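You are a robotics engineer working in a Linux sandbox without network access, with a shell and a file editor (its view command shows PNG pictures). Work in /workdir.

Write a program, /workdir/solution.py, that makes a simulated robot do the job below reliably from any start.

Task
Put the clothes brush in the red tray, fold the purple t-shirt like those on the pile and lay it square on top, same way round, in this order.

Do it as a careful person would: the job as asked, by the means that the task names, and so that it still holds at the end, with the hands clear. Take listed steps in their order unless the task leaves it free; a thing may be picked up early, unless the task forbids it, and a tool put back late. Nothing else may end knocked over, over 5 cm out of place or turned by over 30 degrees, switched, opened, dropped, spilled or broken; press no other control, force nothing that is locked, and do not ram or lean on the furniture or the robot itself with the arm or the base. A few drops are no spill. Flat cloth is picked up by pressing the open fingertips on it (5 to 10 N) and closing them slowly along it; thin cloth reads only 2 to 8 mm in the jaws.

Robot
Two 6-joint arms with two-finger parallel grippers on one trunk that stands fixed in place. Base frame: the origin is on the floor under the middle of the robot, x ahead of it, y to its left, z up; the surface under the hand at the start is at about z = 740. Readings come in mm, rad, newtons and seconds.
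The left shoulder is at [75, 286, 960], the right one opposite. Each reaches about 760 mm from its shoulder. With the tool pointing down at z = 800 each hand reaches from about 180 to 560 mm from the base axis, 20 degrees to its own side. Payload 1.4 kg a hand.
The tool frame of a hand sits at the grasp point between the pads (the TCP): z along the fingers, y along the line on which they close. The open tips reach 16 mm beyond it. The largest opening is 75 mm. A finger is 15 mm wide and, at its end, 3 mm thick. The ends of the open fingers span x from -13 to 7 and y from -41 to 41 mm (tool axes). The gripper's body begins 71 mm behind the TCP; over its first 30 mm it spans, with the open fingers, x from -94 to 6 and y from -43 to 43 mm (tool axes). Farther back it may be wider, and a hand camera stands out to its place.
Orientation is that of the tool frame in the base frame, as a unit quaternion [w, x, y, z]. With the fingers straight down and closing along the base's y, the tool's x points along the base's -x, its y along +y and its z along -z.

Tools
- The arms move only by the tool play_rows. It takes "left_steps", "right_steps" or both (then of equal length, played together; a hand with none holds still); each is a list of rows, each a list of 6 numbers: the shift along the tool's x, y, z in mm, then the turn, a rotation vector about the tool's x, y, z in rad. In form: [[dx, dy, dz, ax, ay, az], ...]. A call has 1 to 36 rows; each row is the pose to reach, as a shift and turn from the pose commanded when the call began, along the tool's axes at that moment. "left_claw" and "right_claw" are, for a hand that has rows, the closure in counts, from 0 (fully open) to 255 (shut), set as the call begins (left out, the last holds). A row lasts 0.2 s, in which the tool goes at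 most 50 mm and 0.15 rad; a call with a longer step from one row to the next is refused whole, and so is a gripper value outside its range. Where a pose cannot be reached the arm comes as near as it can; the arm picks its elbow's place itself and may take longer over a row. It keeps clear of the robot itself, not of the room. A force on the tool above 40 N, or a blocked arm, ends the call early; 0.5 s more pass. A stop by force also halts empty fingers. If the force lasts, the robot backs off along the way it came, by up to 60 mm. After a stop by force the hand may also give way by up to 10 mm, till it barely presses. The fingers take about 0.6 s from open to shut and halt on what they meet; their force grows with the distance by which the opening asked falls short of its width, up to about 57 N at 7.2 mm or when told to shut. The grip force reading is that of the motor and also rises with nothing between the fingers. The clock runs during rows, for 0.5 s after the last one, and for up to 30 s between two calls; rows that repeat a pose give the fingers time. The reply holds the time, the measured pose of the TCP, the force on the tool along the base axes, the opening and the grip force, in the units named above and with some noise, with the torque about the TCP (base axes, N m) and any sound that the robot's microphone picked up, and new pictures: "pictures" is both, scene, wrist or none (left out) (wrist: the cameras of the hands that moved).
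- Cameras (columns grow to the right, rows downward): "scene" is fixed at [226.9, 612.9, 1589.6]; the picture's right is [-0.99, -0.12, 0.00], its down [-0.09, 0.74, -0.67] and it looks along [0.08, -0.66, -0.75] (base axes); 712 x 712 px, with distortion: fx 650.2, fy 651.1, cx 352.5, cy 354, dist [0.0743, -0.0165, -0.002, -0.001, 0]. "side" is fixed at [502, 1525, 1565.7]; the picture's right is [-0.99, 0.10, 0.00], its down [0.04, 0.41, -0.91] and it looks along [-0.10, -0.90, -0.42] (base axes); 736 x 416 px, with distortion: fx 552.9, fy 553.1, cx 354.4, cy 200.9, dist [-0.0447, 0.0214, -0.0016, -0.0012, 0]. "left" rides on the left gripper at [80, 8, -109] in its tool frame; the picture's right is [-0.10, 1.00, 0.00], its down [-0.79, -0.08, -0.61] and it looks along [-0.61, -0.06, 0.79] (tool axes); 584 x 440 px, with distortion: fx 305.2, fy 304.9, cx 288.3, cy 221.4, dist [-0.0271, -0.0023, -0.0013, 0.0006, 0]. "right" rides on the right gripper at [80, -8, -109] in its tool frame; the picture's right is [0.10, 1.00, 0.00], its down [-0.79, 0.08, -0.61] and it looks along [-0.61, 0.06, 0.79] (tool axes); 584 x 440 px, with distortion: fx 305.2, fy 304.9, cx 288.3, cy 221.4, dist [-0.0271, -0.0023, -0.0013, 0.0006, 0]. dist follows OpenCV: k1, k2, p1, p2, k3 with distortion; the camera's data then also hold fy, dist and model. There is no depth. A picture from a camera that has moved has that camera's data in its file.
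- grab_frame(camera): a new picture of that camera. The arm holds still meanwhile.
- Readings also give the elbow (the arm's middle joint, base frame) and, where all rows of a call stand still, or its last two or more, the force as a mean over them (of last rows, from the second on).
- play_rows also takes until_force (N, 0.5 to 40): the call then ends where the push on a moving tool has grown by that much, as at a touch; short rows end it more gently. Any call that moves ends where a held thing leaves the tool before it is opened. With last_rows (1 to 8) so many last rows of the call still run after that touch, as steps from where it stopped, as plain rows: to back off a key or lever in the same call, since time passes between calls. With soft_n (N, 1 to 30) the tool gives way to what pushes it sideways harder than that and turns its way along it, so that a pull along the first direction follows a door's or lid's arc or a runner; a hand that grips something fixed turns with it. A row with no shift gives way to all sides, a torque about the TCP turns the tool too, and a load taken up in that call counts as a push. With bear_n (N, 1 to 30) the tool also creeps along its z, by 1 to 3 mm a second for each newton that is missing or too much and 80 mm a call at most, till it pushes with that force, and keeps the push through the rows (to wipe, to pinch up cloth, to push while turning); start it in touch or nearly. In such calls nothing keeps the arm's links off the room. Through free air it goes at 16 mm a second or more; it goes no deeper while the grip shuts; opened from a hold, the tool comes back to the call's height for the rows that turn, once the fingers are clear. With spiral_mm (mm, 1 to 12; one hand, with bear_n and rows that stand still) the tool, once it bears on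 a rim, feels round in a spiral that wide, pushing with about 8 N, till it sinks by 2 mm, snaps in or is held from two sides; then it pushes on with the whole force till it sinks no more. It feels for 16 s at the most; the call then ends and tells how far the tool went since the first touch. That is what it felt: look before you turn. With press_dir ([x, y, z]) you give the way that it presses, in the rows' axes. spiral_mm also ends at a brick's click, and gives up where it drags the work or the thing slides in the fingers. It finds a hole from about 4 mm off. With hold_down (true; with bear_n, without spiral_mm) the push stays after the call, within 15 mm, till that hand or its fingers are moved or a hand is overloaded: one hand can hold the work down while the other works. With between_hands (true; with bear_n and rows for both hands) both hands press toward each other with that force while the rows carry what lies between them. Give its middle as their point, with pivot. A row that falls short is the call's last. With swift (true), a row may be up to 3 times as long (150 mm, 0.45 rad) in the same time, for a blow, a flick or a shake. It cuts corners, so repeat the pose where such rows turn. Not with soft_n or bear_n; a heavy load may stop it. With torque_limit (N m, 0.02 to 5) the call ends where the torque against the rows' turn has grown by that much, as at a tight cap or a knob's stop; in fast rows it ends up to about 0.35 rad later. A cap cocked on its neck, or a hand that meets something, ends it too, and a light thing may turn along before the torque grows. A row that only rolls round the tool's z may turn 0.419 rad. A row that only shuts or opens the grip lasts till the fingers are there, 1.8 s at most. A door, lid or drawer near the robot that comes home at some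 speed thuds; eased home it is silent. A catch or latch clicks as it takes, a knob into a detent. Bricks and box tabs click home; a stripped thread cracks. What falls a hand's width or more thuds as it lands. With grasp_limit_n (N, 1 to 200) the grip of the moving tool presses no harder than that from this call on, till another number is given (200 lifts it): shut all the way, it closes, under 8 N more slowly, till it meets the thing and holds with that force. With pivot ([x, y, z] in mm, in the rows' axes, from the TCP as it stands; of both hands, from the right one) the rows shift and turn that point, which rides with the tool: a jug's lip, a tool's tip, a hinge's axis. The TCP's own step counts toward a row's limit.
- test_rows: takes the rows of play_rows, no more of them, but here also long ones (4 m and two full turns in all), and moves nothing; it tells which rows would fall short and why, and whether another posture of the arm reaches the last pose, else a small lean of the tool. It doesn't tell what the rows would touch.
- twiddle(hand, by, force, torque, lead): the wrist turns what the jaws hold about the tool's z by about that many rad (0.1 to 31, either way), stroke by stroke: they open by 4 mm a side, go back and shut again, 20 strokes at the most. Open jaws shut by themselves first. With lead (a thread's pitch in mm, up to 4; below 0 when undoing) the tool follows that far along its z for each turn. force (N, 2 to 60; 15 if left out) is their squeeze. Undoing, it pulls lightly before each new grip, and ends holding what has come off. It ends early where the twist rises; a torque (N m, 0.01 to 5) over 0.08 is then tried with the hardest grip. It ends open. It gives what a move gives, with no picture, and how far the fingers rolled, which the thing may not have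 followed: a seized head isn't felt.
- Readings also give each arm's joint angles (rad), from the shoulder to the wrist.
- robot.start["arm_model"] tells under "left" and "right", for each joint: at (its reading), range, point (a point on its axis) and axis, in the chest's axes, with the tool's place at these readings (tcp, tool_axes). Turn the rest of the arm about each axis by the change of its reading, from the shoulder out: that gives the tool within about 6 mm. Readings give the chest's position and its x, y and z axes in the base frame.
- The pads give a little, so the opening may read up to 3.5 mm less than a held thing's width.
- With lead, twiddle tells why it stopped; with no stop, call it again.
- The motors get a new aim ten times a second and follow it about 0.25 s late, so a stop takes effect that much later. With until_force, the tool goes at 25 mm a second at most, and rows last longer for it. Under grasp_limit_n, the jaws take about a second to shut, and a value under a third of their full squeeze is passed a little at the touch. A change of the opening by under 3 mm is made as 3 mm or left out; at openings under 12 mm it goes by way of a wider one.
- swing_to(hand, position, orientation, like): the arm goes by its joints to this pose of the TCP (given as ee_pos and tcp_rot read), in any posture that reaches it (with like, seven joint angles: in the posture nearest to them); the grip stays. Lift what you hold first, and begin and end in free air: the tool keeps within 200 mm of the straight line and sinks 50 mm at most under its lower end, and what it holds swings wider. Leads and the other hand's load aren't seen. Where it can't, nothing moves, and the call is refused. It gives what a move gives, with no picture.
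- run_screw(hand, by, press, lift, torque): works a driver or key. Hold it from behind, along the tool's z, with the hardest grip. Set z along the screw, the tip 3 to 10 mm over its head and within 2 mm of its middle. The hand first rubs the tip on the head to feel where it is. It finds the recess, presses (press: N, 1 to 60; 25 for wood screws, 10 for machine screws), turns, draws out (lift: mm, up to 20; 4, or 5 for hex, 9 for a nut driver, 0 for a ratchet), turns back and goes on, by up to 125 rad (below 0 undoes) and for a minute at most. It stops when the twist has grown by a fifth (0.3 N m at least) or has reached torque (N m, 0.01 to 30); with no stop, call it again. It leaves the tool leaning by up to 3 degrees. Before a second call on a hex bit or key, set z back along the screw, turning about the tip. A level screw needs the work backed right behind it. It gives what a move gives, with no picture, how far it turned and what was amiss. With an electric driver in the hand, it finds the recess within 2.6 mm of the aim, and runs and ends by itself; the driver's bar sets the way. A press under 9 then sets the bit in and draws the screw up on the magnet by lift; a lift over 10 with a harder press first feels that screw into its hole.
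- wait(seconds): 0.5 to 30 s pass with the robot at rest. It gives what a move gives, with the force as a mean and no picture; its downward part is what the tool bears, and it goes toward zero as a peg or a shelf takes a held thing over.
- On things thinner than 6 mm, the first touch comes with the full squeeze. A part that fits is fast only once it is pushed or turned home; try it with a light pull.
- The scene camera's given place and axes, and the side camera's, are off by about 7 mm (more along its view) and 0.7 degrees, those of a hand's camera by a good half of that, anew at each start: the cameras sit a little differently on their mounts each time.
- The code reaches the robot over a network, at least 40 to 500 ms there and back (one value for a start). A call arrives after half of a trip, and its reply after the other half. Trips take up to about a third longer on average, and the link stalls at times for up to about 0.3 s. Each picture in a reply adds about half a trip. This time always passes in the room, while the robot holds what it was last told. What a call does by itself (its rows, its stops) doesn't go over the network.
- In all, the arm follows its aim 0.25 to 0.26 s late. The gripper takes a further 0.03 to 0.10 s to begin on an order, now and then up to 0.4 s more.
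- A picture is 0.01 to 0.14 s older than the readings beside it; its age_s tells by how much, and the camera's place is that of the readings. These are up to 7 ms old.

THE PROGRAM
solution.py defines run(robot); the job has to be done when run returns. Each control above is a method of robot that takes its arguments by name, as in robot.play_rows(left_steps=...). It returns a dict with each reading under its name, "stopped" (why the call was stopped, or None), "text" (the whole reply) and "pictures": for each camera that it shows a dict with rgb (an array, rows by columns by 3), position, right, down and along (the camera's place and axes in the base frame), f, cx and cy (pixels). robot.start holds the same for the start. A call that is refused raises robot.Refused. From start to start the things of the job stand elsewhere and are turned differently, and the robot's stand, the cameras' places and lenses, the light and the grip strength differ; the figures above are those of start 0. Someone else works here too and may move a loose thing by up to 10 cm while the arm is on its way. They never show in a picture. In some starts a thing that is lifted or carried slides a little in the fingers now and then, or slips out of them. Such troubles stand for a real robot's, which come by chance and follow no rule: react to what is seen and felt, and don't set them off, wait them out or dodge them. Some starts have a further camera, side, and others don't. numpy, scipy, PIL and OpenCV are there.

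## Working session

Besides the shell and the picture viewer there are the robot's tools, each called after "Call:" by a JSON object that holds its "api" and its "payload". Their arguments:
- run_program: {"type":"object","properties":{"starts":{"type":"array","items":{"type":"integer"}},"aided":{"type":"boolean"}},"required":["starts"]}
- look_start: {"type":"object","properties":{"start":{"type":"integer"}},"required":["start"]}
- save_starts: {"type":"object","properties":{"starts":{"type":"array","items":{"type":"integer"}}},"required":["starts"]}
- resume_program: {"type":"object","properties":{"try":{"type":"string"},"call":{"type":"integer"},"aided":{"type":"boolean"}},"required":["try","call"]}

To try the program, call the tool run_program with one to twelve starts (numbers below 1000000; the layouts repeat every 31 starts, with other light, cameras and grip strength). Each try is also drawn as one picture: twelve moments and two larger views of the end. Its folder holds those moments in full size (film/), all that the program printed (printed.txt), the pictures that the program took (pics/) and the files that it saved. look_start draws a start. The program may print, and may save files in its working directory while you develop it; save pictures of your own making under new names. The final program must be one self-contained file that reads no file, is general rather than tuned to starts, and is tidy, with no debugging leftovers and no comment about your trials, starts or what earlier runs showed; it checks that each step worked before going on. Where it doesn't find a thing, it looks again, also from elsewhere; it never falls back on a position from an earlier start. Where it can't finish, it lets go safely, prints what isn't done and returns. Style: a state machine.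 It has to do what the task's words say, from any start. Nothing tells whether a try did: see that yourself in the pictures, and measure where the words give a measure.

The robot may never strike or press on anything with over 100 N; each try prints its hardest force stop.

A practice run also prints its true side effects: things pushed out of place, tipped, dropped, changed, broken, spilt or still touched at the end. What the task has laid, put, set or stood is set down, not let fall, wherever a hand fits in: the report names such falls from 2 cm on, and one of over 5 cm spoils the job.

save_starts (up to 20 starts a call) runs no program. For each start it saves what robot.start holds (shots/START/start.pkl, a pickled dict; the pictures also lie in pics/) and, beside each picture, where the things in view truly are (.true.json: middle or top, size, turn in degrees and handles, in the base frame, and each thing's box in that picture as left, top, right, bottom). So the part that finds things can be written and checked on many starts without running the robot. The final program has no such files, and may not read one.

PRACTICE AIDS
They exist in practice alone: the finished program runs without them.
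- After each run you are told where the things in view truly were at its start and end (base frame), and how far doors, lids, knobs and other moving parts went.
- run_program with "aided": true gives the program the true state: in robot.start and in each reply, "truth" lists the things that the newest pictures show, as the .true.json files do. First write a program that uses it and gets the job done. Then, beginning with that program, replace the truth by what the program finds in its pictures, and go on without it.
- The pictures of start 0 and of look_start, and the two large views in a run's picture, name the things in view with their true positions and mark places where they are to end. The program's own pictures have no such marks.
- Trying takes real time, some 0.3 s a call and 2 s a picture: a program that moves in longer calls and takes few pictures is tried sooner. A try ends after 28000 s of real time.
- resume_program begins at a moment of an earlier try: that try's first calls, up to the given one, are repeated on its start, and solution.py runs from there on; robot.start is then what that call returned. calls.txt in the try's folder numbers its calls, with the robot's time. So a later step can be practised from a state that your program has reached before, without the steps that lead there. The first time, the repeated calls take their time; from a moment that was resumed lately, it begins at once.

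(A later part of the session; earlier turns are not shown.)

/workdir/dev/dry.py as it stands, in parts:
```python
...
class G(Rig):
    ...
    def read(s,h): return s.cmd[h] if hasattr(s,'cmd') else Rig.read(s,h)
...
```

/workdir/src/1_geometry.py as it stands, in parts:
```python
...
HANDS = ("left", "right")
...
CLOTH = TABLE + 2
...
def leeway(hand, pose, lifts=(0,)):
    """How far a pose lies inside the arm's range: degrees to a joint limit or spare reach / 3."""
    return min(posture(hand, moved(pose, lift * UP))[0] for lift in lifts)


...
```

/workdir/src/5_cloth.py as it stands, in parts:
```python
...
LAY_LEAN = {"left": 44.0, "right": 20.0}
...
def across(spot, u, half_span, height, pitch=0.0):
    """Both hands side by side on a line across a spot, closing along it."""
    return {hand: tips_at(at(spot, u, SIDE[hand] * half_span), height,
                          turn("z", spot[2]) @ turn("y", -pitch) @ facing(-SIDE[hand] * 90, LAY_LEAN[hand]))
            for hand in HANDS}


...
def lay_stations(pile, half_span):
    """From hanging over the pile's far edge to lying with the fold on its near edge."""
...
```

```bash
cd /workdir; grep -h '^    >' runs/*/log.txt | sed 's/[0-9.-]\+/N/g' | cut -c1-170 | sort | uniq -c | sort -rn | head -30; grep -h TROUBLE runs/020*/log.txt | sort | uniq -c; grep -B8 TROUBLE runs/020_start2/log.txt | cut -c1-200
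```

```text
     54     > left hand out of reach, approached as far as the arm can: row N (row N: the arm would meet the robot's body; short by N mm and N rad)
     44     > right hand out of reach, approached as far as the arm can: row N (row N: the arm would meet the robot's body; short by N mm and N rad)
     43     > stops so far: N, the hardest at N N
     12     > left hand out of reach, approached as far as the arm can: row N (row N: joint N at its end (N is at the shoulder); short by N mm and N rad)
     11     > left hand out of reach, approached as far as the arm can: row N (row N: the arm is stretched; short by N mm and N rad)
     10     > right hand out of reach, approached as far as the arm can: row N (row N: joint N at its end (N is at the shoulder); short by N mm and N rad)
      9     > right hand out of reach, approached as far as the arm can: row N (row N: the arm can't take that pose from this posture; short by N mm and N rad)
      7     > right hand out of reach, approached as far as the arm can: row N (row N: the arm would meet the other arm; short by N mm and N rad)
      7     > left hand out of reach, approached as far as the arm can: row N (row N: the arm would meet the other arm; short by N mm and N rad)
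      4     > right hand out of reach, approached as far as the arm can: row N (row N: the arm is stretched; short by N mm and N rad)
      2     > stopped in row N (right hand): the force on the tool passed its limit at N N (the readings are from after the stop); the commanded pose is now the measured one
      2     > stopped in row N (left hand): the force on the tool passed its limit at N N (the readings are from after the stop); the commanded pose is now the measured one
      1     > the right forearm leant on something, up to N N
      1     > the left forearm leant on something, up to N N
      1     > stopped in row N (right hand): the held thing left the tool; the commanded pose is now the measured one
      8 TROUBLE find_strip the pile cannot be brought in reach of both hands
      6 TROUBLE pass_brush a finger came down on the brush
      1 TROUBLE pass_brush the move was stopped: stopped in row 11 (right hand): the held thing left the tool; the commanded pose is now the measured one
      1 TROUBLE return_pile the move was stopped: stopped in row 10 (right hand): the force on the tool passed its limit at 40 N (the readings are from after the stop); the commanded pose is now the measured one
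   truth folded purple t-shirt [345.0, -459.0, 750.0] -2.0 0
   truth red tray [315.0, 295.0, 754.0] 0.0 0
STATE pass_brush 34.5 cpu 1.4
[15] move<travel<take_brush<pass_brush rows=19 t=39.2 real=6 stop=None
    right tip [ 615.  -407.8  808.1] off [-0.8  0.2  2.6] lag [0. 0. 0.] rot [-0.4 -0.2 -0.4] F [-8.3, 3.5, 1.0] w 75.0 0.1
has_moved ('brush',) False
[16] move<take_brush<pass_brush<g rows=3 t=40.6 real=2 stop=None
    right tip [ 627.  -411.2  776.5] off [11.2 -3.1 21. ] lag [ 0.8 -0.2 -1.3] rot [-0.8 -2.8 -0.1] F [-3.0, 0.6, 3.0] w 75.0 0.1
TROUBLE pass_brush a finger came down on the brush
```

```bash
cd /workdir; cat > /tmp/t.py <<'E'
import glob
for f in sorted(glob.glob('/workdir/src/[1-5]*.py')):exec(open(f).read())
for hs in (50,75):
  for pile in ([365,-222,0],[380,-230,5],[358,-245,-10],[350,-215,0]):
    pile=np.array(pile,float);print(hs,pile)
    for h in HANDS:
        out=[]
        for lean in (15,20,25,30,35,40,44):
            LAY_LEAN[h]=lean;S=lay_stations(pile,hs)
            out.append('%d: %s'%(lean,'/'.join('%d'%leeway(h,s[h]) for s in S)))
        print('   ',h,*out,sep='  ')
for lean in (20,25,30,35,44):
    LAY_LEAN.update(left=lean,right=lean);print(lean,[round(leeway(h,p)) for h,p in across(np.array([440,20,0.]),0,75,CLOTH).items()])
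E
python3 /tmp/t.py; cat dev/fold2.py | head -80
```

```text
50 [ 365. -222.    0.]
     left  15: -11/-5/15/21  20: -6/0/22/28  25: -1/5/29/35  30: 3/10/35/42  35: 8/15/42/48  40: 12/20/48/54  44: 15/23/52/59
     right  15: 31/31/25/14  20: 28/29/25/14  25: 26/26/25/15  30: 24/23/19/16  35: 21/20/13/9  40: 18/16/7/1  44: 15/13/1/-4
50 [ 380. -230.    5.]
     left  15: -15/-10/8/12  20: -10/-4/15/20  25: -4/1/22/27  30: 0/6/29/34  35: 5/12/35/41  40: 10/17/42/47  44: 14/21/46/52
     right  15: 26/26/24/18  20: 24/23/19/17  25: 21/20/14/11  30: 18/17/9/5  35: 15/14/3/-1  40: 11/9/-3/-9  44: 8/5/-9/-15
50 [ 358. -245.  -10.]
     left  15: -17/-10/15/22  20: -12/-5/21/29  25: -8/0/27/35  30: -4/3/33/41  35: 0/7/38/47  40: 2/11/43/52  44: 5/13/47/56
     right  15: 35/36/22/11  20: 32/33/21/10  25: 30/31/21/10  30: 28/28/21/10  35: 25/25/21/11  40: 23/22/16/12  44: 20/19/10/5
50 [ 350. -215.    0.]
     left  15: -7/-1/19/24  20: -2/3/26/31  25: 3/9/33/38  30: 8/14/39/45  35: 12/19/46/52  40: 17/24/52/58  44: 20/28/56/62
     right  15: 32/32/22/11  20: 29/30/22/11  25: 27/27/22/12  30: 25/24/21/13  35: 22/21/15/11  40: 19/17/8/2  44: 16/14/1/-4
75 [ 365. -222.    0.]
     left  15: -5/0/23/29  20: 0/6/30/36  25: 5/11/36/43  30: 9/16/43/49  35: 14/21/49/56  40: 18/25/55/62  44: 21/29/59/59
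     right  15: 27/27/25/14  20: 25/25/22/15  25: 23/22/17/14  30: 20/19/11/6  35: 17/15/4/0  40: 13/11/-2/-8  44: 9/6/-8/-15
75 [ 380. -230.    5.]
     left  15: -9/-3/16/20  20: -3/2/23/28  25: 1/7/30/35  30: 7/13/36/42  35: 12/18/43/49  40: 16/23/49/55  44: 20/27/54/60
     right  15: 23/22/17/15  20: 20/19/13/9  25: 18/16/7/3  30: 15/13/2/-3  35: 11/9/-4/-10  40: 6/4/-11/-17  44: 2/0/-16/-23
75 [ 358. -245.  -10.]
     left  15: -11/-4/22/29  20: -7/0/28/36  25: -3/4/34/42  30: 0/8/39/48  35: 4/12/44/53  40: 7/16/49/59  44: 9/18/53/62
     right  15: 31/32/21/10  20: 29/29/21/10  25: 27/26/22/11  30: 24/23/19/12  35: 21/20/13/8  40: 18/16/5/0  44: 14/12/0/-8
75 [ 350. -215.    0.]
     left  15: -1/4/26/32  20: 4/10/33/39  25: 9/15/40/46  30: 14/21/47/53  35: 18/25/53/60  40: 22/30/59/59  44: 25/33/62/55
     right  15: 28/28/22/11  20: 26/26/23/12  25: 23/23/18/13  30: 21/19/12/7  35: 17/16/5/0  40: 13/11/-2/-9  44: 10/7/-8/-16
20 [41, 35]
25 [44, 39]
30 [47, 42]
35 [49, 46]
44 [46, 48]
from fold import *
import fold
TILT={'left':44,'right':20}
def tip(pose): return pose[0]+16*pose[1][:,2]
def side(g,s,pn,pf,b,P):
    far,near=('left','right') if s>0 else ('right','left')
    H=P['H']
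    def Rf(xy,z,lo=0):
        yaw=azim(far,xy)
        return ori(yaw,least_tilt(far,np.r_[xy,z+14],yaw,lo,18))
    Rn=ori(s*P['yaw'],-7)
    via={far:([480,s*300,900],ori(0,25)),near:([290,-s*120,880],ori(0,0))}
    for k in range(3):
        if pinch(g,{far:(pf,Rf(pf,742)),near:(pn,Rn)},100 if k==0 else 60,depth=18+6*k,via=via):break
        g.stay(HANDS,1,claw=100);via=None
    def way(pts):
        w={far:[],near:[]}
        for v,z in pts:
            f=pf+[0,s*v];n=pn+[0,s*v]
            w[far].append(at_tip(f,742+z,Rf(f,742+z,36)));w[near].append(at_tip(n,742+z,rx(s*min(20,z*.3))@Rn))
        return w
    g.move(way([(-5,25),(-.4*H,.5*H),(-H+P['in'],H)]),step=35,hold=1,tag='up')
    g.move(way([(min(b,25)-100,90),(min(b,25)-30,22),(b,8)]),step=25,tag='down')
    g.stay(HANDS,1,claw=100,tag='open')
    travel(g,{far:[(g.cmd[far][0]+[0,0,60],None),([480,s*330,900],ori(0,25))],near:[(g.cmd[near][0]+[10,-s*20,50],None),([290,-s*120,880],ori(0,0))]},tag='away')
def course(c,rot,L,turn,slip,n=8):
    out=[(np.array(c,float),rot)]
    for k in range(n):
        a=np.radians(rot+turn*(k+.5)/n+slip);out.append((out[-1][0]+L/n*np.array([-np.sin(a),np.cos(a)]),rot+turn*(k+1)/n))
    return out
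def lay_margin(c,rot,half=42):
    A=rz(rot)
    return min(ik(h,*at_tip(np.array(c)+A[:2,:2]@[u,S[h]*half],z,A@ry(a)@ori(-S[h]*90,TILT[h])))[0] for h in HANDS for u,z,a in ((135,781+250,45),(-92,781+18,20)))
def plan_push(c,rot):
    best=None
    for L in range(0,320,10):
        for k in np.linspace(-1,1,9):
            for slip in (-18,-9,0,9,18):
                turn=k*np.degrees(L/380);way=course(c,rot,L,turn,slip);e,r=way[-1]
                if e[1]>-215 or e[0]<358:continue
                sc=min(lay_margin(e,r),16)-.02*L-.12*abs(turn)-.12*abs(slip)
                if best is None or sc>best[0]:best=(sc,way,L,turn,slip)
    log('push plan',best[0],best[2:],best[1][-1]);return best[1]
def push(g,way,s,tilt,slip=0):
    "s=+1: from the right side to the left"
    H='right'
    d=rz(-(way[0][1]+way[1][1])/2)[:2,:2]@(way[1][0]-way[0][0]);aside=-107*d[0]/abs(d[1])
    def pose(c,rot,back,z):
        R=ori(rot-s*90,tilt);return at_tip(c+rz(rot)[:2,:2]@[aside,-s*(107+7+back)],z,R)
    travel(g,{H:[pose(*way[0],30,850),pose(*way[0],30,790)]},claw=0,tag='behind')
    g.move({H:pose(*way[0],30,752)},step=20,tag='lower')
    dz=pose(*way[0],30,750)[0][2]-g.read(H)[0][2];log('dz',dz)
    g.move({H:[pose(c,r,0,752+dz) for c,r in way]},step=22,tag='push')
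    e=tip(g.cmd[H])-tip(g.read(H));e[2]=0
    if np.linalg.norm(e)>4:g.shift([H],e,tag='rest')
    g.move({H:[pose(*way[-1],25,760),pose(*way[-1],35,870)]},step=40,tag='clear')
def half(g,x,yr,yl,c,rot,zs,P):
    inset,claw=P['inset'],P['claw'];ym=(yr+yl)/2
    gather=(75-claw*.29)/2;Lh=P['L']-gather;H=Lh+P['dH'];ue=-122+gather*.8;top=ue+Lh+P['drag']
    sp={'left':(np.array([x,yl-inset]),ori(-90,TILT['left'])),'right':(np.array([x,yr+inset]),ori(90,TILT['right']))}
    pinch(g,sp,claw,z=746,depth=P['depth'],pictures='wrist',via={h:([x+10,ym+S[h]*150,890],sp[h][1]) for h in HANDS})
    w=(tip(g.read('left'))-tip(g.read('right')))[1]/2+P['spread']/2;log('half span',2*w)
    bias={h:np.zeros(3) for h in HANDS}
    def pose(h,o,r,z,a,roll=0):
        A=rz(r);return at_tip(o+A[:2,:2]@[0,S[h]*w],z,A@ry(a)@ori(-S[h]*90,TILT[h]+roll))
    def go(pts,**kw):
        want={h:[pose(h,*p) for p in pts] for h in HANDS}
        g.move({h:[(p+bias[h],R) for p,R in want[h]] for h in HANDS},**kw)
        e={h:tip(want[h][-1])-tip(g.read(h)) for h in HANDS};log('   off',{h:np.round(-e[h]) for h in HANDS});return e
    o=np.array([x,ym]);on=lambda u:c+rz(rot)[:2,:2]@[u,0];ro=P['roll']
    e=go([(o,0,772,0),(o+[10,0],0,742+.6*H,22,ro/2),(o+[25,0],0,zs+H+10,42,ro)],step=35,tag='up')
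    for h in HANDS:bias[h]+=e[h]*[0,0,1]
    e=go([(on(top),rot,zs+H,45,ro)],step=30,hold=1,tag='over')
    for h in HANDS:bias[h]+=e[h]*[.7,.7,.8]
    go([(on(top),rot,zs+H,45,ro)],hold=2,tag='trim',pictures='both');g.snap('side')
    for h in HANDS:bias[h]*=.5
    e=go([(on(top-35),rot,zs+Lh-10,42,ro),(on(ue+50),rot,zs+65,25,ro/2)],step=P['step'],tag='down',pictures='scene')
    for h in HANDS:bias[h]+=e[h]
    go([(on(ue),rot,zs+20,20)],step=20,tag='set')
    g.stay(HANDS,1,claw=150,tag='open')
```

```bash
cd /workdir; grep -h "find \['pile\|find \['strip\|truth folded\|STATE fetch\|STATE find_strip" runs/020_start8/log.txt | tail -n +14 | head -14; for s in 0 25 22 1 2 10 14 24 30 18 28; do echo $s $(grep "find \['pile" runs/020_start$s/log.txt | sed -n '1p;$p' | cut -d']' -f2- | tr '\n' ' ') $(grep "find \['strip" runs/020_start$s/log.txt | tail -1); done; sed -n '/held thing left/,/STATE find_flat/p' runs/020_start1/log.txt | grep -v 'truth [fsr]\|find \[.[stp]' | cut -c1-190
```

```text
STATE fetch_pile 174.8 cpu 3.6
STATE find_strip 186.6 cpu 3.7
find ['strip'] [187.9  25.4   0. ] 0.64
find ['pile'] [ 407.5 -225.     3.5] 0.81
STATE find_strip 189.4 cpu 3.8
find ['strip'] [188.   25.3   0.1] 0.64
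find ['pile'] [ 407.4 -225.1    3.5] 0.81
STATE find_strip 189.4 cpu 3.9
find ['strip'] [188.   25.5   0. ] 0.63
find ['pile'] [ 407.4 -225.2    3.5] 0.81
STATE find_strip 189.4 cpu 4.0
find ['strip'] [187.9  25.5   0. ] 0.64
find ['pile'] [ 407.4 -225.     3.5] 0.81
STATE find_strip 189.4 cpu 4.1
0 [ 425.4 -472.6 -6.9] 1.0 [ 415.2 -219.4 3.6] 0.88 find ['strip'] [205.3 43. -3.8] 0.69
25 [ 353.1 -481.4 -29.8] 0.99 [ 376.9 -226.4 2.6] 1.0 find ['strip'] [192.3 29.6 0. ] 0.83
22 [ 381.7 -353.8 -3.8] 1.0 [ 377.7 -221.5 2.4] 1.0 find ['strip'] [198.7 21.8 1.1] 0.75
1 [ 352.5 -283.2 -17.9] 1.0 [ 363.5 -234.2 -9.9] 0.89 find ['strip'] [181.1 13.4 0.7] 0.68
2 [ 352. -447.8 0.3] 0.98 [ 351.6 -218.5 2.1] 0.9 find ['strip'] [195. 23.3 -2.8] 0.53
10 [ 326. -384.4 -1.4] 0.96 [ 334.6 -203.8 2.9] 0.88 find ['strip'] [193. 41.2 -3.4] 0.68
14 [ 390.4 -368.5 1.6] 1.0 [ 375.3 -229.4 1.7] 1.0 find ['strip'] [188.9 20.3 -1.1] 0.51
24 [ 370.6 -277.1 -7.7] 0.99 [ 367.7 -202.8 1.7] 0.81 find ['strip'] [197.9 10.6 2.8] 0.58
30 [ 409.6 -515.9 15.6] 0.88 [ 384.8 -226.6 3.5] 0.88 find ['strip'] [178.5 28. -0.9] 0.81
18 [ 388.6 -422.4 -2.6] 1.0 [ 386.6 -226.9 11. ] 0.94 find ['strip'] [184. 29. -1.5] 0.57
28 [ 307.7 -344.1 -1.9] 1.0 [ 348.3 -221.8 -1. ] 1.0 find ['strip'] [190.1 31.6 -1.7] 0.89
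[40] move<pass_brush<g<<module> rows=16 t=108.6 real=8 stop=stopped in row 11 (right hand): the held thing left the tool; the commanded pose is now the measured one
    right tip [470.2 -42.5 818.2] off [104.3 -65.2   1.8] lag [-6.1  4.  10.9] rot [0. 0. 0.] F [2.7, 0.6, 1.5] w 0.0 34.9
    > stopped in row 11 (right hand): the held thing left the tool; the commanded pose is now the measured one
TROUBLE pass_brush the move was stopped: stopped in row 11 (right hand): the held thing left the tool; the commanded pose is now the measured one
STATE let_go 108.6 cpu 3.1
[41] move<let_go<g<<module> rows=3 t=109.8 real=2 stop=None
    right tip [461.6 -40.4 880.6] off [-8.6  2.1  5.3] lag [-6.1  4.  10.9] rot [-0.1  0.3  0.1] F [-0.7, -1.5, -0.8] w 0.0 35.1
[42] move<travel<park<let_go rows=21 t=114.5 real=5 stop=None
    right tip [  83.8 -574.7  904.6] off [-0.  -2.9  0.3] lag [0. 0. 0.] rot [-0.2  0.   0.1] F [-0.1, 0.0, 0.4] w 0.0 34.9
STATE find_brush 115.3 cpu 3.2
find ['brush'] [503.8 -52.   34. ] 0.51
   truth clothes brush [506.0, -64.0, 763.0] 216.0 72
STATE pass_brush 115.3 cpu 3.5
[43] move<travel<take_brush<pass_brush rows=22 t=120.8 real=6 stop=None
    right tip [504.6 -49.1 802.8] off [-2.   1.1  1.5] lag [0. 0. 0.] rot [ 0.3 -0.3 -0.1] F [3.9, 2.2, 0.3] w 74.9 0.1
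has_moved ('brush',) False
[44] move<take_brush<pass_brush<g rows=3 t=122.2 real=1 stop=None
    right tip [507.5 -49.3 754.8] off [1.  0.9 3.5] lag [ 2.  -1.1 -0.7] rot [ 0.1 -0.2 -0.1] F [0.5, 0.1, 0.4] w 74.9 0.2
[45] move<shift<settle<take_brush rows=1 t=122.9 real=1 stop=None
    right tip [506.6 -50.6 750.2] off [ 0.1 -0.4 -1.2] lag [ 1.  -2.  -4.2] rot [ 0.1 -0.1 -0. ] F [0.6, 1.9, 0.0] w 74.9 0.1
[46] grip<take_brush<pass_brush<g rows=1 t=124.1 real=7 stop=None
    right tip [506.  -51.4 746. ] off [-0.5 -1.2 -5.4] lag [ 1.  -2.  -4.2] rot [ 0.1 -0.1  0.1] F [1.9, 0.7, 1.1] w 33.4 50.6
[47] move<shift<pass_brush<g rows=3 t=125.3 real=6 stop=None
    right tip [502.6 -53.9 774.1] off [ -4.   -3.7 -12.2] lag [ 1.  -2.  -4.2] rot [-0.4  0.7  0. ] F [-6.2, -3.2, -0.5] w 33.4 50.7
[48] move<pass_brush<g<<module> rows=6 t=127.1 real=3 stop=None
    right tip [362.   17.4 791.5] off [-1.  -4.   3.2] lag [ 1. -2.  8.] rot [-0.5  0.6 -0.3] F [3.9, 3.6, -1.0] w 33.4 50.6
[49] move<set_brush_down<pass_brush<g rows=5 t=128.7 real=5 stop=None
    right tip [364.8  24.3 746.6] off [1.8 2.9 2.6] lag [2. 2. 0.] rot [ 0.   0.1 -0. ] F [-4.0, -4.0, 2.3] w 33.4 51.0
[50] grip<set_brush_down<pass_brush<g rows=1 t=129.7 real=9 stop=None
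    right tip [365.3  24.5 746.9] off [2.3 3.1 2.9] lag [2. 2. 0.] rot [ 0.2  0.  -0. ] F [0.0, -0.1, 0.8] w 62.4 0.1
[51] move<shift<set_brush_down<pass_brush rows=5 t=131.2 real=4 stop=None
    right tip [363.8  22.  869.3] off [ 0.8  0.6 -4.7] lag [2. 2. 0.] rot [-0.3  0.4  0.1] F [0.6, -0.4, -2.2] w 62.4 0.1
STATE find_brush 131.2 cpu 3.6
[52] move<travel<park<look rows=21 t=136.0 real=5 stop=None
    right tip [  83.1 -571.1  904.8] off [-0.7  0.6  0.5] lag [0. 0. 0.] rot [-0.   0.4  0. ] F [0.4, -1.7, 1.2] w 62.4 0.1
find ['brush'] None 0.5
[53] move<travel<other_views<look rows=11 t=139.0 real=3 stop=None
    right tip [ 353.5 -380.6 1023.9] off [-0.3 -1.9 -0.7] lag [0. 0. 0.] rot [ 0.1 -0.2 -0.2] F [0.7, -0.4, 1.0] w 62.4 0.0
find ['brush'] None 0.6
[54] move<travel<other_views<look rows=6 t=140.8 real=2 stop=None
    right tip [ 355.3 -220.7 1025.3] off [1.5 0.6 0.7] lag [0. 0. 0.] rot [ 0.1  0.1 -0.1] F [1.4, 0.3, 0.7] w 62.4 0.1
find ['brush'] [383.1  29.2  28.1] 0.98
[55] move<travel<park<look rows=12 t=144.0 real=3 stop=None
    right tip [  84.6 -573.3  904.4] off [ 0.8 -1.6  0.1] lag [0. 0. 0.] rot [-0.1  0.3  0.4] F [-0.5, -0.3, 1.8] w 62.4 0.0
   truth clothes brush [359.0, 17.0, 764.0] 209.0 74
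STATE brush_to_tray 144.0 cpu 4.0
[56] move<travel<take_brush<brush_to_tray rows=20 t=148.8 real=6 stop=None
    left tip [379.1  30.7 801.4] off [-4.   1.5 -1.6] lag [0. 0. 0.] rot [ 0.2  0.2 -0.1] F [-2.3, 2.1, 0.0] w 74.9 0.0
has_moved ('brush',) False
[57] move<take_brush<brush_to_tray<g rows=3 t=150.1 real=1 stop=None
    left tip [386.1  27.4 755.6] off [ 3.1 -1.8  2.6] lag [ 4.  -1.5  0.8] rot [-0.1 -0.3  0.1] F [1.1, -1.4, 1.5] w 74.9 0.0
[58] move<shift<settle<take_brush rows=1 t=150.8 real=3 stop=None
    left tip [381.5  30.1 750.4] off [-1.5  0.9 -2.6] lag [ 0.9  0.3 -1.8] rot [0.1 0.  0. ] F [1.5, -2.2, -0.1] w 74.9 0.1
[59] grip<take_brush<brush_to_tray<g rows=1 t=152.0 real=7 stop=None
    left tip [380.6  30.  750.5] off [-2.5  0.8 -2.5] lag [ 0.9  0.3 -1.8] rot [ 0.2  0.2 -0.1] F [-0.4, 1.0, 0.7] w 33.4 51.2
[60] move<shift<brush_to_tray<g rows=3 t=153.2 real=5 stop=None
    left tip [380.4  31.7 786.8] off [-2.7  2.5 -8.2] lag [ 0.9  0.3 -1.8] rot [ 0.4  0.6 -0.1] F [-0.6, 0.2, -1.8] w 33.4 51.1
[61] move<brush_to_tray<g<<module> rows=18 t=157.4 real=9 stop=None
    left tip [315.3 446.1 796.3] off [ 0.6 -0.7  3.8] lag [0.9 0.3 6.3] rot [0.1 0.5 0.2] F [2.3, 0.2, 0.3] w 33.4 51.1
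has_moved ('tray',) False
[62] move<set_brush_down<brush_to_tray<g rows=5 t=159.1 real=3 stop=None
    left tip [314.8 448.  751.3] off [-0.   1.2  2.8] lag [0.3 1.  0. ] rot [0.5 0.  0.2] F [0.3, -0.6, 2.1] w 33.4 51.2
[63] grip<set_brush_down<brush_to_tray<g rows=1 t=160.0 real=2 stop=None
    left tip [314.8 447.8 751.1] off [-0.   1.   2.6] lag [0.3 1.  0. ] rot [ 0.1  0.  -0.3] F [-0.8, -0.5, 0.4] w 62.4 0.1
[64] move<shift<set_brush_down<brush_to_tray rows=5 t=161.6 real=2 stop=None
    left tip [311.5 445.8 875.7] off [-3.2 -1.1 -2.8] lag [0.3 1.  0. ] rot [-0.1  0.5 -0.4] F [-0.3, -1.6, -1.8] w 62.4 0.1
STATE find_brush 161.6 cpu 4.1
[65] move<travel<park<look rows=11 t=164.4 real=4 stop=None
    left tip [ 83.  572.7 904.1] off [-0.8  0.9 -0.2] lag [0. 0. 0.] rot [-0.2  0.2 -0.7] F [0.4, -0.1, 0.8] w 62.4 0.0
find ['brush'] [289.9 444.6   4.7] 0.56
   truth clothes brush [291.0, 444.0, 766.0] 269.0 90
STATE find_flat_shirt 164.4 cpu 4.4
```

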